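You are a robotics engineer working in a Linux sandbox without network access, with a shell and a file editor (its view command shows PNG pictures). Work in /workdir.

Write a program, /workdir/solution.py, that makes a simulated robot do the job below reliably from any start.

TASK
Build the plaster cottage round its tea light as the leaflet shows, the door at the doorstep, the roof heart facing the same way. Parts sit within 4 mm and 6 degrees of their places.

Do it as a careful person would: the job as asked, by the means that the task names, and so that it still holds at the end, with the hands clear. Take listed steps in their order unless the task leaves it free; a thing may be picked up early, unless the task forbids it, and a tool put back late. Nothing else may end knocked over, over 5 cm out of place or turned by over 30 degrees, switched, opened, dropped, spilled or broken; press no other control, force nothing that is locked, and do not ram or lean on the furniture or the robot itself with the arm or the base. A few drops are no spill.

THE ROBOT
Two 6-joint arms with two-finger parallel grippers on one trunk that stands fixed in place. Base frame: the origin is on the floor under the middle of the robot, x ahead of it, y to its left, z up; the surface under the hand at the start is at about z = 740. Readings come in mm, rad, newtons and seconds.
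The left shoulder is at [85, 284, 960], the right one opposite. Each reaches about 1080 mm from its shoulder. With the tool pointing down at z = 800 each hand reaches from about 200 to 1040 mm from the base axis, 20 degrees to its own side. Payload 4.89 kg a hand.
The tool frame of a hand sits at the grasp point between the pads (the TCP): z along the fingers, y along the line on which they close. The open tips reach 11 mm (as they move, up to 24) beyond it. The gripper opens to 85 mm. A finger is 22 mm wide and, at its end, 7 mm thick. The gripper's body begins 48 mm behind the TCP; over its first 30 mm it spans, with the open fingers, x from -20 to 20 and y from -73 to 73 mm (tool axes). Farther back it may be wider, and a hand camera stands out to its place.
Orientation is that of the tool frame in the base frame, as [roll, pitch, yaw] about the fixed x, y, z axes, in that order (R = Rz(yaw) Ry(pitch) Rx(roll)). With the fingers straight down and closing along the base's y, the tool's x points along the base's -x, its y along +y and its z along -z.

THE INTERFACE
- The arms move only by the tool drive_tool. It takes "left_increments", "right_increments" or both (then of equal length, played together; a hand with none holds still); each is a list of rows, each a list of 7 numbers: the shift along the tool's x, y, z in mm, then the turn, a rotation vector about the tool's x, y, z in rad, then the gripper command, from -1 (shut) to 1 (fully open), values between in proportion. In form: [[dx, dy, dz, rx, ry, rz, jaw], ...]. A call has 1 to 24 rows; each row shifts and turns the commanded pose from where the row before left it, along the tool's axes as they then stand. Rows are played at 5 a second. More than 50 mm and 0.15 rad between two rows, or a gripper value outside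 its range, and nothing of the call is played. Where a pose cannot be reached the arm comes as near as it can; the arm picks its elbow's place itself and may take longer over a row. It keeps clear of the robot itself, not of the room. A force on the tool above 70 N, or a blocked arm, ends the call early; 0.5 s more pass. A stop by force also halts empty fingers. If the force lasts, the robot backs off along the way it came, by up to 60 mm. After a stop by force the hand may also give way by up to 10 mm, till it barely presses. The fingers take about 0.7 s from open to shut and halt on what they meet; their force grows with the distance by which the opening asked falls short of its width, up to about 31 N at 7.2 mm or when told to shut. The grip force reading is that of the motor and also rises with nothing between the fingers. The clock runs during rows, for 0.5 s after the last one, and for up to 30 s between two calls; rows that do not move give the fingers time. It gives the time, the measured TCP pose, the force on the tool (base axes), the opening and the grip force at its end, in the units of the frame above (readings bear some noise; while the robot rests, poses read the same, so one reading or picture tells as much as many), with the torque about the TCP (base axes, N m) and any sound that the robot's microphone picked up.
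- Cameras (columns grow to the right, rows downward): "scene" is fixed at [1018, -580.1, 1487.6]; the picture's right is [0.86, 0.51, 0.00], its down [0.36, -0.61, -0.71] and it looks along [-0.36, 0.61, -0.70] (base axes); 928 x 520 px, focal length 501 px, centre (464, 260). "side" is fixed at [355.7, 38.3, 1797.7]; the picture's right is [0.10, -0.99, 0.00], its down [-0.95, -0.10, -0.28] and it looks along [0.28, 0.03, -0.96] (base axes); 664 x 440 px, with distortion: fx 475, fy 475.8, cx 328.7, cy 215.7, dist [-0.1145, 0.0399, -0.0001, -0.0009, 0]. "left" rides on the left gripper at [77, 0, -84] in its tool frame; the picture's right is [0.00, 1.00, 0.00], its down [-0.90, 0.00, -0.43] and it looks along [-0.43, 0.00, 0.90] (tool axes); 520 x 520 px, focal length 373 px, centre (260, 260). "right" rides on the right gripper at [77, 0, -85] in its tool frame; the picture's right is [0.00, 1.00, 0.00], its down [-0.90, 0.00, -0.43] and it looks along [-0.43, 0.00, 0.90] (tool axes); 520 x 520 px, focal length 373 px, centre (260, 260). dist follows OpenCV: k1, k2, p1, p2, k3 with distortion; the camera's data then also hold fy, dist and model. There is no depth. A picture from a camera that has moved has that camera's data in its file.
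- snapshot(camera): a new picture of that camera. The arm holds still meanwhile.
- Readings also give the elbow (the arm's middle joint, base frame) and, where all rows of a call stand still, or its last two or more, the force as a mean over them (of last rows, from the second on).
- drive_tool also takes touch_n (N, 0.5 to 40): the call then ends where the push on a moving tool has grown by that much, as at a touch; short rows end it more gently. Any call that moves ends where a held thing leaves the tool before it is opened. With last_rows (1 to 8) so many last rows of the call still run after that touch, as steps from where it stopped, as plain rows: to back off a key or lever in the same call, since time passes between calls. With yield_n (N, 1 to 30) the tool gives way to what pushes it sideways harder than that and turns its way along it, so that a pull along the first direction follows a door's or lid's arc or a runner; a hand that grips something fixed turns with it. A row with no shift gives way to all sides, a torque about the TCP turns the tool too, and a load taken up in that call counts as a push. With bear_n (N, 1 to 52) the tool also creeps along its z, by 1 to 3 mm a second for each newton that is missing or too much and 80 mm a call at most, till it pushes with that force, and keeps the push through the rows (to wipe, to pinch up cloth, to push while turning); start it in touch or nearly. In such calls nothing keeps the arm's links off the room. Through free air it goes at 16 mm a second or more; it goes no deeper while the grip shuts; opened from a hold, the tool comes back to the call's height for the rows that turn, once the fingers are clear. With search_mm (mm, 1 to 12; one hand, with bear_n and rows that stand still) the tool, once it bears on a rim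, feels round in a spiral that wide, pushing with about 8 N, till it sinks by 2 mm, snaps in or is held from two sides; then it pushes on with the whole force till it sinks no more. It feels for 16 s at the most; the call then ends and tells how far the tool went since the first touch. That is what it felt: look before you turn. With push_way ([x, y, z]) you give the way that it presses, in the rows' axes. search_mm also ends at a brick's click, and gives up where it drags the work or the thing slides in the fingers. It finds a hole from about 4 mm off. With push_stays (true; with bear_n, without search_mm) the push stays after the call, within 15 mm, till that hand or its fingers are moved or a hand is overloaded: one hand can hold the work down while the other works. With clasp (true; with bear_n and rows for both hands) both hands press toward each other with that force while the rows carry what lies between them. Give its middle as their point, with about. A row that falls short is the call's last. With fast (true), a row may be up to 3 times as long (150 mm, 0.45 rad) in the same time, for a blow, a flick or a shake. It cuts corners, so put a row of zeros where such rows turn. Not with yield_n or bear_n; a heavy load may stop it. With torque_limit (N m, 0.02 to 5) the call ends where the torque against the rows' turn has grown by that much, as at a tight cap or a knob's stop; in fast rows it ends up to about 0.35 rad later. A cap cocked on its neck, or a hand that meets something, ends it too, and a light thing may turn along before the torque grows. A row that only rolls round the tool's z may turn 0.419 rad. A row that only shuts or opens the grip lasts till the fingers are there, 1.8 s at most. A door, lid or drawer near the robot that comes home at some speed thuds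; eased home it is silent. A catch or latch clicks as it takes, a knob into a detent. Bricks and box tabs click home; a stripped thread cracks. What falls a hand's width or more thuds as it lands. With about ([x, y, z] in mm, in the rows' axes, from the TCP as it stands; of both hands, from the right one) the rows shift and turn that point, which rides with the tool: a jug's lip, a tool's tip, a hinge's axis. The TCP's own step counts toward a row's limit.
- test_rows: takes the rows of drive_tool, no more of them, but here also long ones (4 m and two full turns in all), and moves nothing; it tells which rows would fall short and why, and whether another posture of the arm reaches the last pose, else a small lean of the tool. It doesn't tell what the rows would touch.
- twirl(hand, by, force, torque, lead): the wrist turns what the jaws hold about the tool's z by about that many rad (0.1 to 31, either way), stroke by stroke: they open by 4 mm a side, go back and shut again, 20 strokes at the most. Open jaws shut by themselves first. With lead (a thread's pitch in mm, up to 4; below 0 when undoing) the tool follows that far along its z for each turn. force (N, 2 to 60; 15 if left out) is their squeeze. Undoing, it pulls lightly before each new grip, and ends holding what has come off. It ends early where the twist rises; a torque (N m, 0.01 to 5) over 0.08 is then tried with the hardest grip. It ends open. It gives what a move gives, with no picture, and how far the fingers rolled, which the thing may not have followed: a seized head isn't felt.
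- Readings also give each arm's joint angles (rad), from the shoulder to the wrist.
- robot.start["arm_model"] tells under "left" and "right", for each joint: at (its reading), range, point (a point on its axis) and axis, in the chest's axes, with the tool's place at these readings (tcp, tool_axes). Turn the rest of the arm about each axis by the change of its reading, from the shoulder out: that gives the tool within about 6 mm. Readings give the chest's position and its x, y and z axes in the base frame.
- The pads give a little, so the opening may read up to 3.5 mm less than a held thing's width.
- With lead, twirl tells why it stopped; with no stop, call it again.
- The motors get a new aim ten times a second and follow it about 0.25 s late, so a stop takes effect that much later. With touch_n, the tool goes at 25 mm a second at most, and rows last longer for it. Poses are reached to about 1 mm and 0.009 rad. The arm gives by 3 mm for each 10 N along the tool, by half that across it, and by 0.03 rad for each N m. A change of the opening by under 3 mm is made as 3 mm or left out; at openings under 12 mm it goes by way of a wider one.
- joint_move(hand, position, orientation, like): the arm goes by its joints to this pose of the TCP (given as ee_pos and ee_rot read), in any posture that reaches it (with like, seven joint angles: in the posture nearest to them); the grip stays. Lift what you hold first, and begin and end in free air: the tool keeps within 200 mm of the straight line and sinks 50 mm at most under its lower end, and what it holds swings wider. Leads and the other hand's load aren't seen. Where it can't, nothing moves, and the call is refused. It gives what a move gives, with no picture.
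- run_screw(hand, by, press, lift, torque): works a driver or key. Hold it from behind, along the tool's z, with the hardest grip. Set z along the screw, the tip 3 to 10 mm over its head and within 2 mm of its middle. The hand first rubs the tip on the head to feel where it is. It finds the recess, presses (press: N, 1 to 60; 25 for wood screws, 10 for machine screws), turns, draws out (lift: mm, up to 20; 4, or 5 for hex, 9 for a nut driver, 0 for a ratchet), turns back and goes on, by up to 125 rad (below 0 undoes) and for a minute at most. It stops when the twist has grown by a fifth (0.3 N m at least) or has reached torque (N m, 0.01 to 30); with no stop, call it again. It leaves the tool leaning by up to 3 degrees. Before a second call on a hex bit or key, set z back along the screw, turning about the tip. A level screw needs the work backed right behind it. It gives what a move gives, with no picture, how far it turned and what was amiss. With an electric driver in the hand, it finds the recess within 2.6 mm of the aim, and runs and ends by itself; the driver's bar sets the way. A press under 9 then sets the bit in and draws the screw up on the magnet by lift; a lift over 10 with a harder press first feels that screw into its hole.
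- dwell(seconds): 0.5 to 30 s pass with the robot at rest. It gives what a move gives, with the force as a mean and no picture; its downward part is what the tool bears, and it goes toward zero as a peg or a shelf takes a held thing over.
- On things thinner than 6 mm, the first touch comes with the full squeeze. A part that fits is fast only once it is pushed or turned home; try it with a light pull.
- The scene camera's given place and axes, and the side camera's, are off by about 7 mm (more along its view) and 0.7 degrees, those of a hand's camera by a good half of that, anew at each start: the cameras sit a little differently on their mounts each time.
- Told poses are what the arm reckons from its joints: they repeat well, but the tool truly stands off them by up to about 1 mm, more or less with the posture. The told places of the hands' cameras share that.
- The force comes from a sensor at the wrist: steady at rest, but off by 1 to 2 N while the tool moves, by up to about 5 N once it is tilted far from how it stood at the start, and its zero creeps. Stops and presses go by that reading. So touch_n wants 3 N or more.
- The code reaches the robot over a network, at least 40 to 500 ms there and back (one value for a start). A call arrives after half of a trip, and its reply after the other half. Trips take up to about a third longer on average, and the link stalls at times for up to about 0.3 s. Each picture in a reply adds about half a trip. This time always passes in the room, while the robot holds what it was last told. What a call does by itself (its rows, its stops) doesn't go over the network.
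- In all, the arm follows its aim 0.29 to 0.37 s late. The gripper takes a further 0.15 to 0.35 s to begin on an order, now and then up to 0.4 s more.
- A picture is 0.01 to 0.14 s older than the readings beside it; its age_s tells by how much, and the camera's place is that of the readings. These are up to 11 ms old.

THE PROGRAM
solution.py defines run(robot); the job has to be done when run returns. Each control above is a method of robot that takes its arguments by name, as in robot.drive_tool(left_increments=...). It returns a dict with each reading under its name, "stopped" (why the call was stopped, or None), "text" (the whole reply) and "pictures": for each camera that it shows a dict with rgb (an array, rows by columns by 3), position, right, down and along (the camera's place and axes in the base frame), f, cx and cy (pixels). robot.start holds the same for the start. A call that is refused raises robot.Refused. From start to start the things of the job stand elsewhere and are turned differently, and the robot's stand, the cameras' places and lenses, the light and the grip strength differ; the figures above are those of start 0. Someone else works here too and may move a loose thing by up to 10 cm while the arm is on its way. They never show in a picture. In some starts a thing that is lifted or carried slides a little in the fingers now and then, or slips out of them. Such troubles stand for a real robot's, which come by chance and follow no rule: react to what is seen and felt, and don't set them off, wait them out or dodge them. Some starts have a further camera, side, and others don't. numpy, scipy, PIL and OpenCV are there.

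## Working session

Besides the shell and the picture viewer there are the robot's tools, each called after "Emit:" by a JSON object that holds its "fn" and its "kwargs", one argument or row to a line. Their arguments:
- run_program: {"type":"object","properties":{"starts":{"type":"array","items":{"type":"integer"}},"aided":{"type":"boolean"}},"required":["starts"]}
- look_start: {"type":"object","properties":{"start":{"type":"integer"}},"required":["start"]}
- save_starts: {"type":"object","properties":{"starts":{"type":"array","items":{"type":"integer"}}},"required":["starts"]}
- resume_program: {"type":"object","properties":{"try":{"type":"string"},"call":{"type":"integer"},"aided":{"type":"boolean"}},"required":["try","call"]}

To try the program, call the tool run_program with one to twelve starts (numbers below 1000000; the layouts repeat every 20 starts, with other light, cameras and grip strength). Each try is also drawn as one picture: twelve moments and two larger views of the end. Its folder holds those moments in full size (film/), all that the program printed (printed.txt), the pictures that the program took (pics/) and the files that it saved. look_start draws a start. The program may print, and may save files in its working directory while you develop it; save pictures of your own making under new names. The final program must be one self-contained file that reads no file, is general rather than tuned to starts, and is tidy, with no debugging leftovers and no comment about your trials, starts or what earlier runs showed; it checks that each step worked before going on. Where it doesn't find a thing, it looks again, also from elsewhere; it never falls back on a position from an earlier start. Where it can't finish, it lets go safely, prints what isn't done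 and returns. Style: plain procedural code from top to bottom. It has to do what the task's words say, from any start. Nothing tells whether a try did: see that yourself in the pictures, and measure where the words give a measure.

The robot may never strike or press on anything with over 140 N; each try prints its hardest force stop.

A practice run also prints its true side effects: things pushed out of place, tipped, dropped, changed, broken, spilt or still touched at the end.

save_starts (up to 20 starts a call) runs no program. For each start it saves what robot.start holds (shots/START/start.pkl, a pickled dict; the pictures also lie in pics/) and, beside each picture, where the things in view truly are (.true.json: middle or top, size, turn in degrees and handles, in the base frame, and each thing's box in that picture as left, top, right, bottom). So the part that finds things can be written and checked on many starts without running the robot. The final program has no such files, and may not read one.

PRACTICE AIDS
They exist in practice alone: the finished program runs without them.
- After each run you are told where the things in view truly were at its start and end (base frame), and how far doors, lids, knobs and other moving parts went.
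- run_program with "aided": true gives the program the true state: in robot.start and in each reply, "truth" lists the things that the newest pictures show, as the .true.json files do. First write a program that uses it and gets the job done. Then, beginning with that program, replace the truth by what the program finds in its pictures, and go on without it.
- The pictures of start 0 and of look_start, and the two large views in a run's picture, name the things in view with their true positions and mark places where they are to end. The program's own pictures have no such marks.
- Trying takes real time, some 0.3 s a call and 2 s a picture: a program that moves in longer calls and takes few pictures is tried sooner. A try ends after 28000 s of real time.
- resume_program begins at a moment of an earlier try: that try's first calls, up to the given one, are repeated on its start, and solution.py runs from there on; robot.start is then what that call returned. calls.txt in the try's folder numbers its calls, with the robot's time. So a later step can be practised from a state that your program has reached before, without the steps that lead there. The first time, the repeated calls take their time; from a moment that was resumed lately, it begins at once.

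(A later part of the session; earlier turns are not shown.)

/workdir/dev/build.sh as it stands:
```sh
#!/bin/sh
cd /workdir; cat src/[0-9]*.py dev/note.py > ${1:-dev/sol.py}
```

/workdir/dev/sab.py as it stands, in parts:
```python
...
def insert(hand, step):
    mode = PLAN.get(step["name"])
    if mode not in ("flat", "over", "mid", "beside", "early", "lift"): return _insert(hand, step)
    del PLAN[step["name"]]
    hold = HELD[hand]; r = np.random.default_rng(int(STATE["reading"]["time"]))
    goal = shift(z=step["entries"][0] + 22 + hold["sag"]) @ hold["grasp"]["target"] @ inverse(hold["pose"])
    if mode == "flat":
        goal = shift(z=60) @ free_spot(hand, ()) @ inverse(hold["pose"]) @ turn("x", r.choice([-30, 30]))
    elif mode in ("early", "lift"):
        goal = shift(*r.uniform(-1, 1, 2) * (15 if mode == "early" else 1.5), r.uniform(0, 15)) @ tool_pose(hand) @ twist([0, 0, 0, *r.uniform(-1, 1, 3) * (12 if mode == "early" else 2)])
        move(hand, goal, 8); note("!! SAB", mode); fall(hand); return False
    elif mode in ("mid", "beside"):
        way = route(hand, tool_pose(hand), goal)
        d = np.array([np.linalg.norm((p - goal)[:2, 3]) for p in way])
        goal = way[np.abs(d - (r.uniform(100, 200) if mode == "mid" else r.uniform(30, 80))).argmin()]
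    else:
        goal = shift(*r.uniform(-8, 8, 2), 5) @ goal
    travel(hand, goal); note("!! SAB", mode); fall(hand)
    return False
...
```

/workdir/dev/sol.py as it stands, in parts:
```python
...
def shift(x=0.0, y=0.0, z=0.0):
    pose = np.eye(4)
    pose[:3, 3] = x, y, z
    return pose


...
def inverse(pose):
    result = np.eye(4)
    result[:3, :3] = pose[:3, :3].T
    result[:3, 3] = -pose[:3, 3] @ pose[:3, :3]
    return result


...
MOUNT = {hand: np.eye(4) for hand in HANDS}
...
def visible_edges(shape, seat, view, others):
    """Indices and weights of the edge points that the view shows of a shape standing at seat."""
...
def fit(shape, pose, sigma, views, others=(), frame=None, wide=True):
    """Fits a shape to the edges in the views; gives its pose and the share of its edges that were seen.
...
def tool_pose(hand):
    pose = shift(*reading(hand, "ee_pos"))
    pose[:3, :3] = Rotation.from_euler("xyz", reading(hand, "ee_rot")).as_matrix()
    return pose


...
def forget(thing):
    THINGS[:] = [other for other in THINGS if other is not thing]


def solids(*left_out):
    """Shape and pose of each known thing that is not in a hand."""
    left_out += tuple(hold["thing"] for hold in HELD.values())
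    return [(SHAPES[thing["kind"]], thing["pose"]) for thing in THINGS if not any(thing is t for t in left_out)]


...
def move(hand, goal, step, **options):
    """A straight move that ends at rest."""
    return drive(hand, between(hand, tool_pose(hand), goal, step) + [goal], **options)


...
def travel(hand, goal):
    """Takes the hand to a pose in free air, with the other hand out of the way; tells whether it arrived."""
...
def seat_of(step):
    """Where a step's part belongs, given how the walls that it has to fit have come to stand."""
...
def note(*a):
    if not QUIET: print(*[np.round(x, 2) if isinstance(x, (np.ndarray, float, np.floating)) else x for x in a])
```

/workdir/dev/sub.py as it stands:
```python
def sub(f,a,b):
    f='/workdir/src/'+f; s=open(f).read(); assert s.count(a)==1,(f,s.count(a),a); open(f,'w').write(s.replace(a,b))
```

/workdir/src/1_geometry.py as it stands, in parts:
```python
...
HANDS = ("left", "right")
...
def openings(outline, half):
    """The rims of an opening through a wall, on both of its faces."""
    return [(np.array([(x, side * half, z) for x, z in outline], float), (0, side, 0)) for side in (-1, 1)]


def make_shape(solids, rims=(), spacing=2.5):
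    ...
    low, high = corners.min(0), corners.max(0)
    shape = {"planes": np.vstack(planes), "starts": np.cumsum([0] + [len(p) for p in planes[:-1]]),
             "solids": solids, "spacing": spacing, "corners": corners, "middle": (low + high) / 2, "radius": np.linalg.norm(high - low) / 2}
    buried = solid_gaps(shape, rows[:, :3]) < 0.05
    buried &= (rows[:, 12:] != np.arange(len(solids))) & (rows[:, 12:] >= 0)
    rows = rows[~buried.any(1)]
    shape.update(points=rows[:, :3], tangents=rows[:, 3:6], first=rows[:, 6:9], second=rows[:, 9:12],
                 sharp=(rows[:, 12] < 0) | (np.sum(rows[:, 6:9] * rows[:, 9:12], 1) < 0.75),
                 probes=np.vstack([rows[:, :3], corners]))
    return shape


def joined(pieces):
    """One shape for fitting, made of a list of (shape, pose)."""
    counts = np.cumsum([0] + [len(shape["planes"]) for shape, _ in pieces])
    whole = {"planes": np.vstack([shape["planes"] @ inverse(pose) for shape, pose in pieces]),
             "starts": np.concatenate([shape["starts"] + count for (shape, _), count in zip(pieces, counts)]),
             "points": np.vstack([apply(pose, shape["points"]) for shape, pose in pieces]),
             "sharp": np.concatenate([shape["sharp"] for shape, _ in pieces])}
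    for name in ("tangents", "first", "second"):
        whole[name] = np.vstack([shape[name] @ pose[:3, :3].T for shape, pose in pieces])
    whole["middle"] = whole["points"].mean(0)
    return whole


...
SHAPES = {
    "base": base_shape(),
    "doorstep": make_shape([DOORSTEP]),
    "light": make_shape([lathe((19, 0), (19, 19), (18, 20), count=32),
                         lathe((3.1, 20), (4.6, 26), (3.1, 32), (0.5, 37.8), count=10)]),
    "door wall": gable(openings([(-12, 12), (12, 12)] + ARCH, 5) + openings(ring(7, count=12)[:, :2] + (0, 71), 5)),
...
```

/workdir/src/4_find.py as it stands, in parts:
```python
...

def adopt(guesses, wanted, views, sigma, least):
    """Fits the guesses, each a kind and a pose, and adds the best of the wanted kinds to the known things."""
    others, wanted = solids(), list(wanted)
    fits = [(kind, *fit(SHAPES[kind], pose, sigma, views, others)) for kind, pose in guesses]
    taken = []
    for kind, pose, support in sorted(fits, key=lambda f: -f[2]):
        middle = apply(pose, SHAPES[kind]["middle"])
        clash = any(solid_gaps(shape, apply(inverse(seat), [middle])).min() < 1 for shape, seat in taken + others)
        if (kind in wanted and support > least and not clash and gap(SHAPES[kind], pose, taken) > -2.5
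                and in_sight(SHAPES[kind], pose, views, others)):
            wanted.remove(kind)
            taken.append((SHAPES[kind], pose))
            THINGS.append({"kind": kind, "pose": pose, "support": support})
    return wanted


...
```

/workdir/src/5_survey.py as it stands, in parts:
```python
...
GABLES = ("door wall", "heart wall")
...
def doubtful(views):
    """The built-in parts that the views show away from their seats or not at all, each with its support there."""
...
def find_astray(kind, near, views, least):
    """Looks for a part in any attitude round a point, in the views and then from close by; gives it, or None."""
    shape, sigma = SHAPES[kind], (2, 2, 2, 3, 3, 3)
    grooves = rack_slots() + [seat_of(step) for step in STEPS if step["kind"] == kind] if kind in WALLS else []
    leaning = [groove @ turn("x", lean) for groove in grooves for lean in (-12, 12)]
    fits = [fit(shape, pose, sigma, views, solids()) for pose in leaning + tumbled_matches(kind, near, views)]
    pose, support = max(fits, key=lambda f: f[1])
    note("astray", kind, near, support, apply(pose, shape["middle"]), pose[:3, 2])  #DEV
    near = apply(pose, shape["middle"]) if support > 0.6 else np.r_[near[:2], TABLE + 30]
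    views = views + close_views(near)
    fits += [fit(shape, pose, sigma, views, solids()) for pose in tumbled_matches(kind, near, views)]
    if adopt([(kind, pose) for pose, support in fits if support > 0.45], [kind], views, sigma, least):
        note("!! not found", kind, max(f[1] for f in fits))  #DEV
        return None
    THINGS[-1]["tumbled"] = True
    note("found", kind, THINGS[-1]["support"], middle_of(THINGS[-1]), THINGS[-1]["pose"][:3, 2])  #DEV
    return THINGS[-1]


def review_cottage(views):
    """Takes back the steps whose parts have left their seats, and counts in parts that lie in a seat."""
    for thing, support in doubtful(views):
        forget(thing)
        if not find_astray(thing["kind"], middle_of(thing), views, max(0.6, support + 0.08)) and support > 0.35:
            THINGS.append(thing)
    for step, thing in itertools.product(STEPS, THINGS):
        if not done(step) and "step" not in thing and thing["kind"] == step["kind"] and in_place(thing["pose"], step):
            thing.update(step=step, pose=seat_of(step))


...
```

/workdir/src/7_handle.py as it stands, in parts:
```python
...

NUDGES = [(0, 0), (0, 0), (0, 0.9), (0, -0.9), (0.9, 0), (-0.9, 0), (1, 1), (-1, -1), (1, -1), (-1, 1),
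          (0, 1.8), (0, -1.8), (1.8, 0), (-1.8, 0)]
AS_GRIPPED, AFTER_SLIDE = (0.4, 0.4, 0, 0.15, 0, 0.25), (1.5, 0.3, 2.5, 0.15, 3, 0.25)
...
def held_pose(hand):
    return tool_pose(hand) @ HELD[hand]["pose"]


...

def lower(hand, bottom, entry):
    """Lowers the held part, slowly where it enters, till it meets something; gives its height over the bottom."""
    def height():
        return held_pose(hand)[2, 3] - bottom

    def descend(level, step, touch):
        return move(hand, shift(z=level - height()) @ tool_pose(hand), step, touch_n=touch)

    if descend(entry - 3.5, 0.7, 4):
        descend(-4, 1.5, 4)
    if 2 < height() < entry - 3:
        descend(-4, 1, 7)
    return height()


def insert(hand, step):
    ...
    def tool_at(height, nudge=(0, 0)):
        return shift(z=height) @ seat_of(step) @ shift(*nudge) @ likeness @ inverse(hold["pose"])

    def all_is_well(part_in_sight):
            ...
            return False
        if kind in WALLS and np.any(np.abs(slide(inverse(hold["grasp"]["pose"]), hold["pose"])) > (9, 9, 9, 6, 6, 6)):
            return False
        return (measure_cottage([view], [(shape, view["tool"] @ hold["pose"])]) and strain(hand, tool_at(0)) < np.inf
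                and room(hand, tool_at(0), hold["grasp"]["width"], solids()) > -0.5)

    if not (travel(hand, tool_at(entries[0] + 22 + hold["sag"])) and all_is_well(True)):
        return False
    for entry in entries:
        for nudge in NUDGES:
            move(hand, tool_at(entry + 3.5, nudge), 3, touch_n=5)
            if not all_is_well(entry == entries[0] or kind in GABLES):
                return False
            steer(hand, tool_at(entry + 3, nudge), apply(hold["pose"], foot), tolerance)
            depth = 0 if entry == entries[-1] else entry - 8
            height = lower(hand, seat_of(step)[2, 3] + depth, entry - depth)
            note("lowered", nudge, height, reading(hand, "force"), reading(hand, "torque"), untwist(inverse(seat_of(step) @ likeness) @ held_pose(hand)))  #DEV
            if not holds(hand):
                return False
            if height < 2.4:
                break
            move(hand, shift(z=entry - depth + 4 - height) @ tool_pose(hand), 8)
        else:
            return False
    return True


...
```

```bash
cd /workdir/dev; export OMP_NUM_THREADS=1; cat > e1.py <<'EOF'
from sub import sub
sub('1_geometry.py', "                 probes=np.vstack([rows[:, :3], corners]))", "                 on_rim=rows[:, 12] < 0, probes=np.vstack([rows[:, :3], corners]))")
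sub('1_geometry.py', '''def joined(pieces):''', '''def rims_of(shape):
    """The shape with no edges but those of its openings."""
    return {**shape, **{name: shape[name][shape["on_rim"]] for name in ("points", "tangents", "first", "second", "sharp")}}


def joined(pieces):''')
EOF
python3 e1.py; cd ..; sh dev/build.sh; cd dev; cat g4.py | head -14; cat > i1.py <<'EOF'
from tl import *
import glob
def load(run):
    V,F=pickle.load(open(run+'/views.pkl','rb'))
    for v in V: v['image']=v['image'].astype(np.float32)
    for h in HANDS: MOUNT[h]=[v for v in V if v['hand']==h][-1]['mount']
    return V
def rim(pose,views,others): return [round(float(fit(rims_of(SHAPES[k]),pose,(0.3,0.3,0.3,0.2,0.2,0.2),views,others,wide=False)[1]),2) for k in ('door wall','heart wall')]
V=load('/workdir/runs/030_start116')
T=V[95]['things']; p=next(p for k,p,s in T if k=='door wall'); oth=[(SHAPES[k],q) for k,q,s in T if q is not p]
for a,b in ((68,80),(68,85),(68,92),(85,92)): print('116',a,b,rim(p,V[a:b],oth),[round(sum(visible_edges(rims_of(SHAPES[k]),p,v,oth)[1].sum() for v in V[a:b])) for k in ('door wall','heart wall')])
for run in sorted(glob.glob('/workdir/runs/029_start*')+glob.glob('/workdir/runs/030_start*')):
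    V=load(run); n=next(i for i,v in enumerate(V) if any(k=='door wall' for k,_,_ in v['things'])); T=V[n]['things']; out=[]
    for kind in ('door wall','heart wall'):
        p=next(p for k,p,s in T if k==kind); oth=[(SHAPES[k],q) for k,q,s in T if q is not p]
        out.append((rim(p,V[:12],oth),[round(float(fit(SHAPES[k],p,(1,1,0,0,0,1),V[:12],oth)[1]),2) for k in ('door wall','heart wall')]))
    print(run[-3:],out)
EOF
python3 i1.py
```

```text
from tl import *
import glob,sol
CACHE={}
def load(run):
    if run not in CACHE:
        CACHE.clear()
        V,F=pickle.load(open(sorted(glob.glob(f'/workdir/runs/*{run}'))[-1]+'/views.pkl','rb')); CACHE[run]=V
    return CACHE[run]
def case(run,ns,kind,near,name):
    V=load(run); views=[{**V[n],'image':V[n]['image'].astype(np.float32)} for n in ns]
    for v in views: MOUNT[v['hand']]=v['mount']
    THINGS[:]=[dict(kind=k,pose=p) for k,p,s in V[ns[-1]+1]['things']]
    tr=[t['centre'] for v in views for t in v['truth'] if name in t['name']][-1]
    sol.QUIET=True
116 68 80 [0.38, 0.91] [58, 51]
116 68 85 [0.24, 0.74] [154, 127]
116 68 92 [0.28, 0.72] [274, 226]
116 85 92 [0.2, 0.68] [120, 99]
100 [([0.92, 0.16], [0.9, 0.82]), ([0.28, 0.79], [0.82, 0.88])]
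101 [([0.94, 0.3], [0.94, 0.89]), ([0.4, 0.81], [0.88, 0.92])]
102 [([0.93, 0.24], [0.91, 0.87]), ([0.25, 0.89], [0.88, 0.93])]
103 [([0.92, 0.2], [0.91, 0.85]), ([0.39, 0.85], [0.84, 0.89])]
104 [([0.9, 0.39], [0.96, 0.92]), ([0.62, 0.86], [0.91, 0.95])]
105 [([0.95, 0.36], [0.92, 0.89]), ([0.35, 0.84], [0.88, 0.92])]
106 [([0.94, 0.21], [0.9, 0.81]), ([0.37, 0.81], [0.84, 0.9])]
107 [([0.98, 0.41], [0.96, 0.92]), ([0.48, 0.94], [0.91, 0.95])]
108 [([0.81, 0.23], [0.9, 0.85]), ([0.27, 0.8], [0.81, 0.86])]
109 [([0.95, 0.33], [0.92, 0.89]), ([0.38, 0.89], [0.86, 0.91])]
110 [([0.93, 0.3], [0.92, 0.85]), ([0.33, 0.89], [0.9, 0.94])]
111 [([0.87, 0.24], [0.92, 0.89]), ([0.39, 0.86], [0.91, 0.93])]
112 [([0.96, 0.15], [0.92, 0.83]), ([0.35, 0.94], [0.83, 0.94])]
113 [([0.88, 0.18], [0.84, 0.78]), ([0.26, 0.74], [0.81, 0.86])]
114 [([0.95, 0.23], [0.91, 0.87]), ([0.3, 0.81], [0.86, 0.91])]
115 [([0.87, 0.22], [0.91, 0.86]), ([0.3, 0.62], [0.84, 0.88])]
116 [([0.95, 0.24], [0.94, 0.89]), ([0.37, 0.85], [0.88, 0.93])]
117 [([0.91, 0.3], [0.89, 0.85]), ([0.38, 0.83], [0.85, 0.9])]
118 [([0.88, 0.28], [0.9, 0.87]), ([0.26, 0.9], [0.84, 0.89])]
119 [([0.98, 0.31], [0.96, 0.93]), ([0.43, 0.91], [0.91, 0.94])]
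```

```bash
cd /workdir/dev; export OMP_NUM_THREADS=1; cat > e1.py <<'EOF'
from sub import sub
sub('4_find.py', '''def adopt(guesses,''', '''def recognise(kind, pose, sigma, views, others):
    """Fits a kind of thing; a gable gets no support where the views show the other gable's openings."""
    pose, support = fit(SHAPES[kind], pose, sigma, views, others)
    if kind in GABLES and support > 0.4:
        rims = {wall: fit(rims_of(SHAPES[wall]), pose, (0.3, 0.3, 0.3, 0.2, 0.2, 0.2), views, others, wide=False)[1]
                for wall in GABLES}
        if max(rims.values()) > rims[kind] + 0.1:
            return pose, 0.0
    return pose, support


def adopt(guesses,''')
sub('4_find.py', "*fit(SHAPES[kind], pose, sigma, views, others)) for kind, pose in guesses]", "*recognise(kind, pose, sigma, views, others)) for kind, pose in guesses]")
sub('5_survey.py', "for lean in (-12, 12)]", "for lean in (-18, -11, 11, 18)]")
sub('5_survey.py', "fits = [fit(shape, pose, sigma, views, solids()) for pose in leaning", "fits = [recognise(kind, pose, sigma, views, solids()) for pose in leaning")
sub('5_survey.py', "fits += [fit(shape, pose, sigma, views, solids()) for pose in tumbled", "fits += [recognise(kind, pose, sigma, views, solids()) for pose in tumbled")
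sub('5_survey.py', '''    for thing, support in doubtful(views):
        forget(thing)
        if not''', '''    doubts = doubtful(views)
    for thing, _ in doubts:
        forget(thing)
    for thing, support in doubts:
        if not''')
sub('7_handle.py', '''NUDGES = [(0, 0), (0, 0), (0, 0.9), (0, -0.9), (0.9, 0), (-0.9, 0), (1, 1), (-1, -1), (1, -1), (-1, 1),
          (0, 1.8), (0, -1.8), (1.8, 0), (-1.8, 0)]''', '''NUDGES = [(0, 0), (0, 0), (0.9, 0), (-0.9, 0), (0, 0.9), (0, -0.9), (1, 1), (-1, -1), (1, -1), (-1, 1),
          (1.8, 0), (-1.8, 0), (0, 1.8), (0, -1.8)]
READS_SHORT = shift(x=0.35)  # a held part sits this much nearer to the hand's camera than its edges tell''')
sub('7_handle.py', '''def lower(hand, bottom, entry):
    """Lowers the held part, slowly where it enters, till it meets something; gives its height over the bottom."""
    def height():
        return held_pose(hand)[2, 3] - bottom

    def descend(level, step, touch):
        return move(hand, shift(z=level - height()) @ tool_pose(hand), step, touch_n=touch)

    if descend(entry - 3.5, 0.7, 4):
        descend(-4, 1.5, 4)
    if 2 < height() < entry - 3:
        descend(-4, 1, 7)
    return height()
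''', '''def lower(hand, bottom, entry, last):
    """Lowers the held part through an entry; tells whether it passed untouched or, at the last, reached the bottom."""
    def height():
        return held_pose(hand)[2, 3] - bottom

    def descend(level, step, touch):
        return move(hand, shift(z=level - height()) @ tool_pose(hand), step, touch_n=touch)

    if not last:
        return descend(entry - 12, 0.7, 4)
    if descend(entry - 3.5, 0.7, 4):
        descend(-4, 1.5, 4)
    if 2 < height() < entry - 3:
        descend(-4, 1, 7)
    return height() < 2.4
''')
sub('7_handle.py', '''@ likeness @ inverse(hold["pose"])''', '''@ likeness @ inverse(READS_SHORT @ hold["pose"])''')
sub('7_handle.py', '''            move(hand, tool_at(entry + 3.5, nudge), 3, touch_n=5)
            if not all_is_well(entry == entries[0] or kind in GABLES):
                return False
''', '''            if not (move(hand, tool_at(entry + 3.5, nudge), 3, touch_n=5)
                    and all_is_well(entry == entries[0] or kind in GABLES)):
                return False
''')
sub('7_handle.py', '''            depth = 0 if entry == entries[-1] else entry - 8
            height = lower(hand, seat_of(step)[2, 3] + depth, entry - depth)
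            note("lowered", nudge, height, reading''', '''            through = lower(hand, seat_of(step)[2, 3], entry, entry == entries[-1])
            note("lowered", nudge, 0.0 if through and entry != entries[-1] else held_pose(hand)[2, 3] - seat_of(step)[2, 3], reading''')
sub('7_handle.py', '''            if height < 2.4:
                break
            move(hand, shift(z=entry - depth + 4 - height) @ tool_pose(hand), 8)
''', '''            if through:
                break
            move(hand, shift(z=tool_at(entry + 4)[2, 3] - tool_pose(hand)[2, 3]) @ tool_pose(hand), 8)
''')
EOF
python3 e1.py; cd ..; sh dev/build.sh; 
python3 - <<'EOF'
import glob,re
n=0
for f in sorted(glob.glob('/workdir/runs/02[49]_start*/log.txt')+glob.glob('/workdir/runs/030_start*/log.txt')):
    if 'start116' in f: continue
    L=[l for l in open(f)]
    for i,l in enumerate(L[:-2]):
        if l.startswith('stopped') and L[i+1].startswith('  view') and 'left the tool' not in l: print(f[-20:-8],i,L[i-1][:60].strip(),'|',l[:30],l[-50:].strip())
EOF
```

```text
(no output)
```

```bash
cd /workdir/dev; export OMP_NUM_THREADS=1; cat > e1.py <<'EOF'
from sub import sub
sub('7_handle.py', '''    for entry in entries:
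        for nudge in NUDGES:
''', '''    nudge = np.zeros(2)
    for entry in entries:
        for nudge in nudge + NUDGES:
''')
s=open('sab.py').read()
s=s.replace('"early", "lift"): return _insert','"early", "lift", "spread"): return _insert')
s=s.replace('''    if mode == "flat":''','''    if mode == "spread":
        travel(hand, goal); low = shift(z=50) @ hold["grasp"]["target"] @ inverse(hold["pose"]); move(hand, low, 4)
        for x in (17, -17, 0): move(hand, low @ shift(x), 2)
        note("!! SAB", mode); return False
    if mode == "flat":''')
open('sab.py','w').write(s)
EOF
python3 e1.py; cat mksab.py; sed -n '/^def insert/,/^def free_spot/p' ../src/7_handle.py | tail -26; python3 mksab.py 76:ssw=spread 63:fsw=spread 69:dw=flat 60:hw=early 66:dw=lift,hw=lift 73:dw=early 64:fsw=early,ssw=lift 71:hw=flat
```

```text
"""mksab.py 'layout:dw=flat,rh=over' ..."""
import os
os.system('sh /workdir/dev/mk.sh')
from tl import *
short={''.join(w[0] for w in s['name'].split()):s['name'] for s in STEPS}
out=[]
for a in sys.argv[1:]:
    s,p=a.split(':'); c=next(t['centre'] for t in truth(int(s)%20) if t['name']=='cottage base')
    out.append((c[0],c[1],{short[x.split('=')[0]]:x.split('=')[1] for x in p.split(',')}))
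open('/workdir/solution.py','a').write(open('/workdir/dev/sab.py').read()+f'SAB = {out!r}\n')
print([o[:2] for o in out])
            return False
        return (measure_cottage([view], [(shape, view["tool"] @ hold["pose"])]) and strain(hand, tool_at(0)) < np.inf
                and room(hand, tool_at(0), hold["grasp"]["width"], solids()) > -0.5)

    if not (travel(hand, tool_at(entries[0] + 22 + hold["sag"])) and all_is_well(True)):
        return False
    nudge = np.zeros(2)
    for entry in entries:
        for nudge in nudge + NUDGES:
            if not (move(hand, tool_at(entry + 3.5, nudge), 3, touch_n=5)
                    and all_is_well(entry == entries[0] or kind in GABLES)):
                return False
            steer(hand, tool_at(entry + 3, nudge), apply(hold["pose"], foot), tolerance)
            through = lower(hand, seat_of(step)[2, 3], entry, entry == entries[-1])
            note("lowered", nudge, 0.0 if through and entry != entries[-1] else held_pose(hand)[2, 3] - seat_of(step)[2, 3], reading(hand, "force"), reading(hand, "torque"), untwist(inverse(seat_of(step) @ likeness) @ held_pose(hand)))  #DEV
            if not holds(hand):
                return False
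            if through:
                break
            move(hand, shift(z=tool_at(entry + 4)[2, 3] - tool_pose(hand)[2, 3]) @ tool_pose(hand), 8)
        else:
            return False
    return True


def free_spot(hand, planned):
[(588.0, 46.0), (659.0, 43.0), (586.0, 12.0), (834.0, 24.0), (769.0, 147.0), (657.0, 82.0), (663.0, 58.0), (758.0, 150.0)]
```

Emit:
{"fn": "run_program", "kwargs": {
  "starts": [76,63,69,60,66,73,64,71],
  "aided": true
}}

```text
start 76: the program ran to its end; ended at 1303 s after 547 calls; force stops 0; side effects: none; picture: runs/031_start76/film.png
truly, at the start (base frame, mm): cottage base middle [588.0, 46.0, 752.0], turned 94.0 degrees; battery tea light middle [670.0, -141.0, 759.0], turned -27.0 degrees; cottage heart wall middle [724.0, 352.0, 810.0], turned -115.0 degrees; cottage door wall middle [668.0, 233.0, 810.0], turned -115.0 degrees; cottage side wall middle [661.0, 382.0, 780.0], turned -115.0 degrees; cottage side wall middle [605.0, 262.0, 780.0], turned -115.0 degrees; cottage roof slab middle [529.0, -80.0, 754.0], turned -95.0 degrees; cottage roof slab middle [441.0, -179.0, 754.0], turned 92.0 degrees; cottage ridge beam middle [577.0, -309.0, 746.0], turned -81.0 degrees; cottage chimney middle [839.0, -242.0, 756.0], turned 85.0 degrees; cottage roof heart middle [764.0, -176.0, 764.0], turned 7.0 degrees; wall rack middle [664.0, 307.0, 749.0], turned -115.0 degrees; blue mould half middle [619.0, -417.0, 749.0], turned -87.0 degrees; pink mould half middle [519.0, -417.0, 750.0], turned -87.0 degrees; cottage leaflet middle [883.0, 78.0, 873.0], turned -90.0 degrees
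truly, at the end (base frame, mm): cottage base middle [588.0, 46.0, 752.0], turned 94.0 degrees; battery tea light middle [587.0, 46.0, 771.0], turned -9.0 degrees; cottage heart wall middle [543.0, 43.0, 814.0], turned 94.0 degrees; cottage door wall middle [633.0, 49.0, 814.0], turned 94.0 degrees; cottage side wall middle [585.0, 86.0, 784.0], turned -176.0 degrees; cottage side wall middle [592.0, 6.0, 784.0], turned -176.0 degrees; cottage roof slab middle [590.0, 12.0, 838.0], turned -86.0 degrees; cottage roof slab middle [585.0, 80.0, 838.0], turned 94.0 degrees; cottage ridge beam middle [588.0, 46.0, 858.0], turned -86.0 degrees; cottage chimney middle [542.0, 43.0, 880.0], turned 118.0 degrees; cottage roof heart middle [633.0, 49.0, 888.0], turned 94.0 degrees; pink mould half middle [519.0, -417.0, 750.0], turned -87.0 degrees; blue mould half middle [619.0, -417.0, 749.0], turned -87.0 degrees
The cottage is built.

start 63: the program ran to its end; ended at 1262 s after 526 calls; force stops 0; side effects: none; picture: runs/031_start63/film.png
truly, at the start (base frame, mm): cottage base middle [659.0, 43.0, 752.0], turned -86.0 degrees; battery tea light middle [797.0, 47.0, 759.0], turned -176.0 degrees; cottage heart wall middle [675.0, 390.0, 810.0], turned -106.0 degrees; cottage door wall middle [639.0, 263.0, 810.0], turned -106.0 degrees; cottage side wall middle [607.0, 408.0, 780.0], turned -106.0 degrees; cottage side wall middle [572.0, 281.0, 780.0], turned -106.0 degrees; cottage roof slab middle [596.0, -81.0, 754.0], turned -96.0 degrees; cottage roof slab middle [665.0, -212.0, 754.0], turned 96.0 degrees; cottage ridge beam middle [789.0, -138.0, 746.0], turned -29.0 degrees; cottage chimney middle [487.0, -244.0, 756.0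], turned 111.0 degrees; cottage roof heart middle [799.0, -294.0, 764.0], turned -36.0 degrees; wall rack middle [623.0, 336.0, 749.0], turned -106.0 degrees; pink mould half middle [619.0, -417.0, 750.0], turned -87.0 degrees
truly, at the end (base frame, mm): cottage base middle [659.0, 43.0, 752.0], turned -86.0 degrees; battery tea light middle [658.0, 43.0, 771.0], turned 167.0 degrees; cottage heart wall middle [704.0, 46.0, 814.0], turned 94.0 degrees; cottage door wall middle [614.0, 40.0, 814.0], turned 94.0 degrees; cottage side wall middle [662.0, 3.0, 784.0], turned -176.0 degrees; cottage roof slab middle [662.0, 9.0, 838.0], turned -86.0 degrees; cottage roof slab middle [657.0, 77.0, 838.0], turned 94.0 degrees; cottage ridge beam middle [660.0, 43.0, 858.0], turned -86.0 degrees; cottage chimney middle [705.0, 46.0, 880.0], turned 130.0 degrees; cottage roof heart middle [614.0, 40.0, 888.0], turned 94.0 degrees; pink mould half middle [619.0, -417.0, 750.0], turned -87.0 degrees; wall rack middle [623.0, 336.0, 749.0], turned -106.0 degrees
The cottage is built.

start 69: the program ran to its end; ended at 2801 s after 1083 calls; force stops 0; side effects: none; picture: runs/031_start69/film.png
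truly, at the start (base frame, mm): cottage base middle [586.0, 12.0, 752.0], turned -146.0 degrees; battery tea light middle [765.0, -136.0, 759.0], turned 139.0 degrees; cottage heart wall middle [648.0, 388.0, 810.0], turned -80.0 degrees; cottage door wall middle [671.0, 258.0, 810.0], turned -80.0 degrees; cottage side wall middle [579.0, 376.0, 780.0], turned -80.0 degrees; cottage side wall middle [602.0, 246.0, 780.0], turned -80.0 degrees; cottage roof slab middle [784.0, 196.0, 754.0], turned 153.0 degrees; cottage roof slab middle [492.0, -172.0, 754.0], turned 68.0 degrees; cottage ridge beam middle [752.0, -231.0, 746.0], turned 106.0 degrees; cottage chimney middle [751.0, 84.0, 756.0], turned 52.0 degrees; cottage roof heart middle [922.0, -292.0, 764.0], turned -157.0 degrees; wall rack middle [625.0, 317.0, 749.0], turned -80.0 degrees; pink mould half middle [619.0, -417.0, 750.0], turned -87.0 degrees
truly, at the end (base frame, mm): cottage base middle [586.0, 12.0, 752.0], turned -146.0 degrees; battery tea light middle [586.0, 12.0, 771.0], turned 158.0 degrees; cottage heart wall middle [612.0, -25.0, 814.0], turned -146.0 degrees; cottage door wall middle [561.0, 50.0, 814.0], turned 34.0 degrees; cottage side wall middle [620.0, 34.0, 784.0], turned -56.0 degrees; cottage side wall middle [554.0, -11.0, 784.0], turned -56.0 degrees; cottage roof slab middle [558.0, -7.0, 838.0], turned -146.0 degrees; cottage roof slab middle [615.0, 31.0, 838.0], turned 34.0 degrees; cottage ridge beam middle [586.0, 12.0, 858.0], turned 34.0 degrees; cottage chimney middle [612.0, -25.0, 881.0], turned 42.0 degrees; cottage roof heart middle [562.0, 50.0, 888.0], turned -146.0 degrees; pink mould half middle [619.0, -417.0, 750.0], turned -87.0 degrees; wall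 rack middle [625.0, 317.0, 749.0], turned -80.0 degrees
The cottage is built.

start 60: the program ran to its end; ended at 1047 s after 395 calls; force stops 0; side effects: none; picture: runs/031_start60/film.png
truly, at the start (base frame, mm): cottage base middle [834.0, 24.0, 752.0], turned 2.0 degrees; battery tea light middle [884.0, -121.0, 759.0], turned -161.0 degrees; cottage heart wall middle [788.0, 371.0, 810.0], turned -91.0 degrees; cottage door wall middle [787.0, 239.0, 810.0], turned -91.0 degrees; cottage side wall middle [718.0, 372.0, 780.0], turned -91.0 degrees; cottage side wall middle [717.0, 240.0, 780.0], turned -91.0 degrees; cottage roof slab middle [576.0, 33.0, 754.0], turned -171.0 degrees; cottage roof slab middle [634.0, -122.0, 754.0], turned 98.0 degrees; cottage ridge beam middle [707.0, -200.0, 746.0], turned -104.0 degrees; cottage chimney middle [737.0, -273.0, 756.0], turned -17.0 degrees; cottage roof heart middle [994.0, -234.0, 764.0], turned 175.0 degrees; wall rack middle [752.0, 306.0, 749.0], turned -91.0 degrees; pink mould half middle [669.0, -417.0, 750.0], turned -87.0 degrees; blue mould half middle [769.0, -417.0, 749.0], turned -87.0 degrees
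truly, at the end (base frame, mm): cottage base middle [834.0, 24.0, 752.0], turned 2.0 degrees; battery tea light middle [834.0, 23.0, 771.0], turned -143.0 degrees; cottage heart wall middle [823.0, 399.0, 758.0], turned -91.0 degrees; cottage door wall middle [836.0, -21.0, 814.0], turned 3.0 degrees; cottage side wall middle [600.0, 183.0, 772.0], turned 180.0 degrees; cottage side wall middle [717.0, 240.0, 780.0], turned -91.0 degrees; cottage roof slab middle [576.0, 33.0, 754.0], turned -171.0 degrees; cottage roof slab middle [634.0, -122.0, 754.0], turned 98.0 degrees; cottage ridge beam middle [707.0, -200.0, 746.0], turned -104.0 degrees; cottage chimney middle [737.0, -273.0, 756.0], turned -17.0 degrees; cottage roof heart middle [994.0, -234.0, 764.0], turned 175.0 degrees
Not done: heart wall, first side wall, second side wall, first roof slab, second roof slab, ridge beam, roof heart, chimney

start 66: the program ran to its end; ended at 1243 s after 509 calls; force stops 0; side effects: none; picture: runs/031_start66/film.png
truly, at the start (base frame, mm): cottage base middle [769.0, 147.0, 752.0], turned -90.0 degrees; battery tea light middle [902.0, 106.0, 759.0], turned -145.0 degrees; cottage heart wall middle [775.0, 461.0, 810.0], turned -83.0 degrees; cottage door wall middle [791.0, 330.0, 810.0], turned -83.0 degrees; cottage side wall middle [705.0, 453.0, 780.0], turned -83.0 degrees; cottage side wall middle [722.0, 322.0, 780.0], turned -83.0 degrees; cottage roof slab middle [800.0, -45.0, 754.0], turned -77.0 degrees; cottage roof slab middle [962.0, -154.0, 754.0], turned -9.0 degrees; cottage ridge beam middle [669.0, -148.0, 746.0], turned -171.0 degrees; cottage chimney middle [638.0, 101.0, 756.0], turned 103.0 degrees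; cottage roof heart middle [1010.0, -23.0, 764.0], turned 178.0 degrees; wall rack middle [748.0, 392.0, 749.0], turned -83.0 degrees; pink mould half middle [719.0, -317.0, 750.0], turned -87.0 degrees
truly, at the end (base frame, mm): cottage base middle [769.0, 148.0, 752.0], turned -90.0 degrees; battery tea light middle [769.0, 147.0, 771.0], turned -146.0 degrees; cottage heart wall middle [814.0, 147.0, 814.0], turned 90.0 degrees; cottage door wall middle [724.0, 148.0, 814.0], turned -90.0 degrees; cottage side wall middle [769.0, 107.0, 784.0], turned 180.0 degrees; cottage side wall middle [769.0, 187.0, 784.0], turned 0.0 degrees; cottage roof slab middle [769.0, 114.0, 838.0], turned -90.0 degrees; cottage roof slab middle [769.0, 182.0, 838.0], turned 90.0 degrees; cottage ridge beam middle [768.0, 147.0, 858.0], turned -90.0 degrees; cottage chimney middle [814.0, 147.0, 880.0], turned 97.0 degrees; cottage roof heart middle [724.0, 148.0, 888.0], turned -90.0 degrees
The cottage is built.

start 73: the program ran to its end; ended at 1321 s after 544 calls; force stops 0; side effects: none; picture: runs/031_start73/film.png
truly, at the start (base frame, mm): cottage base middle [657.0, 82.0, 752.0], turned -102.0 degrees; battery tea light middle [915.0, -29.0, 759.0], turned 53.0 degrees; cottage heart wall middle [751.0, 402.0, 810.0], turned -91.0 degrees; cottage door wall middle [750.0, 270.0, 810.0], turned -91.0 degrees; cottage side wall middle [681.0, 403.0, 780.0], turned -91.0 degrees; cottage side wall middle [680.0, 271.0, 780.0], turned -91.0 degrees; cottage roof slab middle [585.0, -109.0, 754.0], turned -15.0 degrees; cottage roof slab middle [827.0, 58.0, 754.0], turned -168.0 degrees; cottage ridge beam middle [687.0, -219.0,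 746.0], turned -18.0 degrees; cottage chimney middle [751.0, -163.0, 756.0], turned -126.0 degrees; cottage roof heart middle [840.0, -201.0, 764.0], turned -11.0 degrees; pink mould half middle [719.0, -417.0, 750.0], turned -87.0 degrees; blue mould half middle [819.0, -417.0, 749.0], turned -87.0 degrees; wall rack middle [715.0, 336.0, 749.0], turned -91.0 degrees
truly, at the end (base frame, mm): cottage base middle [657.0, 82.0, 752.0], turned -102.0 degrees; battery tea light middle [657.0, 82.0, 771.0], turned 56.0 degrees; cottage heart wall middle [702.0, 73.0, 814.0], turned 78.0 degrees; cottage door wall middle [614.0, 92.0, 814.0], turned -102.0 degrees; cottage side wall middle [650.0, 42.0, 784.0], turned 168.0 degrees; cottage side wall middle [666.0, 121.0, 784.0], turned -12.0 degrees; cottage roof slab middle [651.0, 49.0, 838.0], turned -102.0 degrees; cottage roof slab middle [665.0, 116.0, 838.0], turned 78.0 degrees; cottage ridge beam middle [658.0, 82.0, 858.0], turned -102.0 degrees; cottage chimney middle [703.0, 73.0, 880.0], turned -108.0 degrees; cottage roof heart middle [614.0, 92.0, 888.0], turned 78.0 degrees
The cottage is built.

start 64: the program ran to its end; ended at 1302 s after 563 calls; force stops 0; side effects: none; picture: runs/031_start64/film.png
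truly, at the start (base frame, mm): cottage base middle [663.0, 58.0, 752.0], turned 122.0 degrees; battery tea light middle [774.0, -187.0, 759.0], turned -163.0 degrees; cottage heart wall middle [671.0, 366.0, 810.0], turned -117.0 degrees; cottage door wall middle [611.0, 249.0, 810.0], turned -117.0 degrees; cottage side wall middle [609.0, 398.0, 780.0], turned -117.0 degrees; cottage side wall middle [548.0, 281.0, 780.0], turned -117.0 degrees; cottage roof slab middle [508.0, -264.0, 754.0], turned 103.0 degrees; cottage roof slab middle [696.0, -89.0, 754.0], turned 93.0 degrees; cottage ridge beam middle [888.0, -254.0, 746.0], turned -59.0 degrees; cottage chimney middle [626.0, -186.0, 756.0], turned -157.0 degrees; cottage roof heart middle [699.0, -264.0, 764.0], turned 47.0 degrees; wall rack middle [610.0, 324.0, 749.0], turned -117.0 degrees; pink mould half middle [619.0, -417.0, 750.0], turned -87.0 degrees; blue mould half middle [719.0, -417.0, 749.0], turned -87.0 degrees; cottage leaflet middle [953.0, 138.0, 873.0], turned -83.0 degrees
truly, at the end (base frame, mm): cottage base middle [663.0, 58.0, 752.0], turned 122.0 degrees; battery tea light middle [663.0, 58.0, 771.0], turned -146.0 degrees; cottage heart wall middle [625.0, 35.0, 814.0], turned 122.0 degrees; cottage door wall middle [702.0, 82.0, 814.0], turned 122.0 degrees; cottage side wall middle [642.0, 92.0, 784.0], turned -148.0 degrees; cottage side wall middle [684.0, 24.0, 784.0], turned -148.0 degrees; cottage roof slab middle [682.0, 30.0, 838.0], turned -58.0 degrees; cottage roof slab middle [645.0, 87.0, 838.0], turned 122.0 degrees; cottage ridge beam middle [663.0, 58.0, 858.0], turned -58.0 degrees; cottage chimney middle [626.0, 34.0, 880.0], turned -139.0 degrees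; cottage roof heart middle [701.0, 82.0, 888.0], turned -58.0 degrees; pink mould half middle [619.0, -417.0, 750.0], turned -87.0 degrees; wall rack middle [611.0, 323.0, 749.0], turned -117.0 degrees
The cottage is built.

start 71: the program ran to its end; ended at 979 s after 407 calls; force stops 0; side effects: none; picture: runs/031_start71/film.png
truly, at the start (base frame, mm): cottage base middle [758.0, 150.0, 752.0], turned 172.0 degrees; battery tea light middle [798.0, -6.0, 759.0], turned 173.0 degrees; cottage heart wall middle [757.0, 473.0, 810.0], turned -109.0 degrees; cottage door wall middle [715.0, 348.0, 810.0], turned -109.0 degrees; cottage side wall middle [690.0, 495.0, 780.0], turned -109.0 degrees; cottage side wall middle [648.0, 370.0, 780.0], turned -109.0 degrees; cottage roof slab middle [641.0, 19.0, 754.0], turned -90.0 degrees; cottage roof slab middle [677.0, -62.0, 754.0], turned 96.0 degrees; cottage ridge beam middle [516.0, -198.0, 746.0], turned 83.0 degrees; cottage chimney middle [792.0, -63.0, 756.0], turned 43.0 degrees; cottage roof heart middle [819.0, -181.0, 764.0], turned 5.0 degrees; wall rack middle [702.0, 421.0, 749.0], turned -109.0 degrees; pink mould half middle [619.0, -317.0, 750.0], turned -87.0 degrees; blue mould half middle [719.0, -317.0, 749.0], turned -87.0 degrees
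truly, at the end (base frame, mm): cottage base middle [758.0, 150.0, 752.0], turned 172.0 degrees; battery tea light middle [759.0, 150.0, 771.0], turned -152.0 degrees; cottage heart wall middle [753.0, 105.0, 814.0], turned 172.0 degrees; cottage door wall middle [765.0, 195.0, 814.0], turned 172.0 degrees; cottage side wall middle [798.0, 144.0, 784.0], turned 82.0 degrees; cottage side wall middle [719.0, 156.0, 784.0], turned 82.0 degrees; cottage roof slab middle [725.0, 155.0, 838.0], turned 172.0 degrees; cottage roof slab middle [793.0, 145.0, 838.0], turned -8.0 degrees; cottage ridge beam middle [759.0, 149.0, 858.0], turned -8.0 degrees; cottage chimney middle [752.0, 105.0, 880.0], turned 60.0 degrees; cottage roof heart middle [765.0, 194.0, 888.0], turned -8.0 degrees; pink mould half middle [619.0, -317.0, 750.0], turned -87.0 degrees
The cottage is built.
```

```bash
cd /workdir; python3 dev/st.py 031 620; grep -E "^(!!|astray|found|pick|gripped|set down|missing)" runs/031_start60/log.txt | cut -c1-170 | sed -n '5,22p'
```

```text
gripped 10.0 17.7 [ 0.4 -0.2  1.3] [   3.32    0.     85.22  -28.16    0.   -177.78]
pick heart wall left 0.97 [-0.2  -0.23  0.    0.    0.    0.12] 0.96
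gripped 10.0 17.7 [-0.7  0.8  0.8] [  11.68    0.     85.62  -14.12    0.   -179.45]
!! SAB early
!! insert failed 7.7 [779.2 370.3 898.4]
set down False False [-0.7  0.3  0.7]
missing ['heart wall']
astray heart wall [776.31 383.79 875.11] 0.98 [823.02 398.59 758.08] [ 0.97 -0.02 -0.24]
found heart wall 0.98 [822.95 398.49 757.92] [ 0.97 -0.02 -0.24]
!! rescue ('left', np.float64(0.43814926496971307), array([ -0.  ,   0.  ,  66.75, 180.  ,   0.  ,   0.  ]), array([0., 0., 1.]))
pick side wall left 1.0 [-0.12  0.13  0.    0.    0.   -0.06] 0.44
gripped 10.0 17.5 [-0.9  1.   0.6] [  -0.      0.     66.75   -0.     -0.   -180.  ]
set down True [-0.11  0.1   0.2   0.05 -0.   -0.22] [-0.8 -0.8  1.4]
!! rescue None
missing ['heart wall']
astray heart wall [822.95 398.49 757.92] 0.95 [823.05 398.85 757.75] [ 0.97 -0.02 -0.24]
found heart wall 0.96 [822.85 398.5  758.02] [ 0.97 -0.02 -0.24]
!! rescue NoneTraceback (most recent call last):
  File "/workdir/dev/st.py", line 8, in <module>
    h=float(re.search(r'\) (\S+)',l).group(1)); out.append('.' if h<2 else f'({h:.0f})')
            ^^^^^^^^^^^^^^^^^^^^^^^^^^^^^^
AttributeError: 'NoneType' object has no attribute 'group'
```

```bash
cd /workdir; sed -i "s/re.search(r'\\\\) (\\\\S+)',l)/re.search(r'[)\\\\]] (\\\\S+)',l)/" dev/st.py; python3 dev/st.py 031 520; grep -n -B3 "rescue None" runs/031_start60/log.txt | grep view | head -3; grep -B3 "^found" runs/031_start60/log.txt | head -4
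```

```text
60  survey ds0.83/0.31|tl:.|dw:.|hw:!SAB early!!insert failed 7.7 [779! downF survey miss['heart wall']ds0.88/0.4 found|hw:!rescue ('left', np.flo! downT!rescue None!nowaynoway survey miss['heart wall']ds0.88/0.32 found|hw:!rescue None!nowaynowaynowaynowaynowaynoway survey miss['heart wall', 'heart', 'chimney']ds0.89/0.32 found found found|hw:!rescue ('left', np.flo!noway survey miss['heart wall']ds0.88/0.37 found|hw:!rescue None! survey miss['heart wall']ds0.84/0.38 found|hw:!rescue None! t=1047.0
63  survey ds0.85/0.14|tl:.|dw:.|hw:.|fsw:!SAB spread!!insert failed 9.9 [663! downT survey ds0.7/0.25!doubt door wall 0.24 0!!doubt heart wall 0.25 ! found found|dw:S[-0,1,-0].|hw:S[1,0,0].|fsw:..|ssw:2..|frs: survey ds0.94/0.12|frs:.|srs:.|rb:.|rh:.|c:. t=1262.1
64  survey ds0.82/0.24|tl:.|dw:.|hw:.|fsw:!SAB early!!insert failed 6.8 [557! downF survey miss['side wall']ds0.89/0.15noway found|fsw:..|ssw:!rescue ('left', np.flo!S[1,-0,0] downT!SAB lift!!insert failed 6.8 [499! downF survey miss['side wall']ds0.86/0.14 found|ssw:!rescue ('left', np.flo!S[-0,1,0] downT!rescue ('left', np.flo! downT2..|frs:2.|srs:.|rb:.|rh:2.|c:. t=1301.5
66  survey ds0.7/0.27|tl:.|dw:!SAB lift!!insert failed 7.6 [789! downF survey ds0.69/0.27|dw:.|hw:!SAB lift!!insert failed 7.6 [775! downFnowaynowaynowaynowaynowaynoway survey miss['slab', 'heart']ds0.92/0.29 found found|hw:.|fsw:22S[0,-1,-0]..|ssw:..|frs:.|srs:!rescue ('right', np.fl!S[-0,1,-0] downT.|rb:22.|rh:S[0,1,0].|c:. t=1243.3
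69  survey ds0.65/0.19|tl:.|dw:!SAB flat!!insert failed 7.2 [500! downF survey miss['door wall']ds0.72/0.2 found|dw:!rescue ('left', np.flo!DROP survey miss['door wall']ds0.74/0.18 found|dw:!rescue ('left', np.flo!2S[-0,0,0]nowayS[-1,0,1]noway downF survey miss['door wall']ds0.7/0.2 found|dw:!rescue ('left', np.flo!2S[1,-1,0]noway2S[1,-2,-0]noway downF survey ds0.72/0.24|dw:2S[5,18,0]!insert failed 10.1 [54!S[5,18,0] downT survey ds0.71/0.24|dw:.|hw:2S[-1,-1,3].|fsw:2S[-3,9,1](63)S[-3,9,1]!insert failed 10.1 [55!S[-3,
71  survey ds0.83/0.29|tl:.|dw:.|hw:!SAB flat!!insert failed 7.7 [499! downF survey ds0.89/0.24|hw:.|fsw:..|ssw:!rescue ('left', np.flo!2S[2,1,-5] downT..|frs:.|srs:.|rb:.|rh:2S[1,1,-2].|c:. t=979.4
73  survey ds0.8/0.3|tl:.|dw:!SAB early!!insert failed 8.1 [745! downF survey miss['door wall', 'side wall']ds0.82/0.29noway found found|dw:!rescue ('left', np.flo!2S[-1,2,1] downT2S[0,3,2](7)2S[1,3,2](6)2S[2,2,1](7)S[2,2,1].|hw:.|fsw:..|ssw:2S[0,6,0]..|frs:DROP!insert failed 18.5 [60! downF survey ds0.91/0.16|frs:.|srs:.|rb:.|rh:.|c:. t=1320.8
76  survey ds0.81/0.33|tl:.|dw:.|hw:.|fsw:..|ssw:!SAB spread!!insert failed 9.9 [593! downT survey ds0.56/0.11!doubt door wall 0.26 0!!doubt heart wall 0.25 ! found found|dw:S[0,1,-0].S[-0,1,0].|hw:S[0,-0,0].S[0,-0,0].|ssw:..|frs:.|srs:2(8)2.|rb:.|rh:22.|c:. t=1302.5
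  view 60 left 445.3 call 173
  view 61 left 448.1 call 175
  view 62 left 451.0 call 177
found heart wall 0.98 [822.95 398.49 757.92] [ 0.97 -0.02 -0.24]
```

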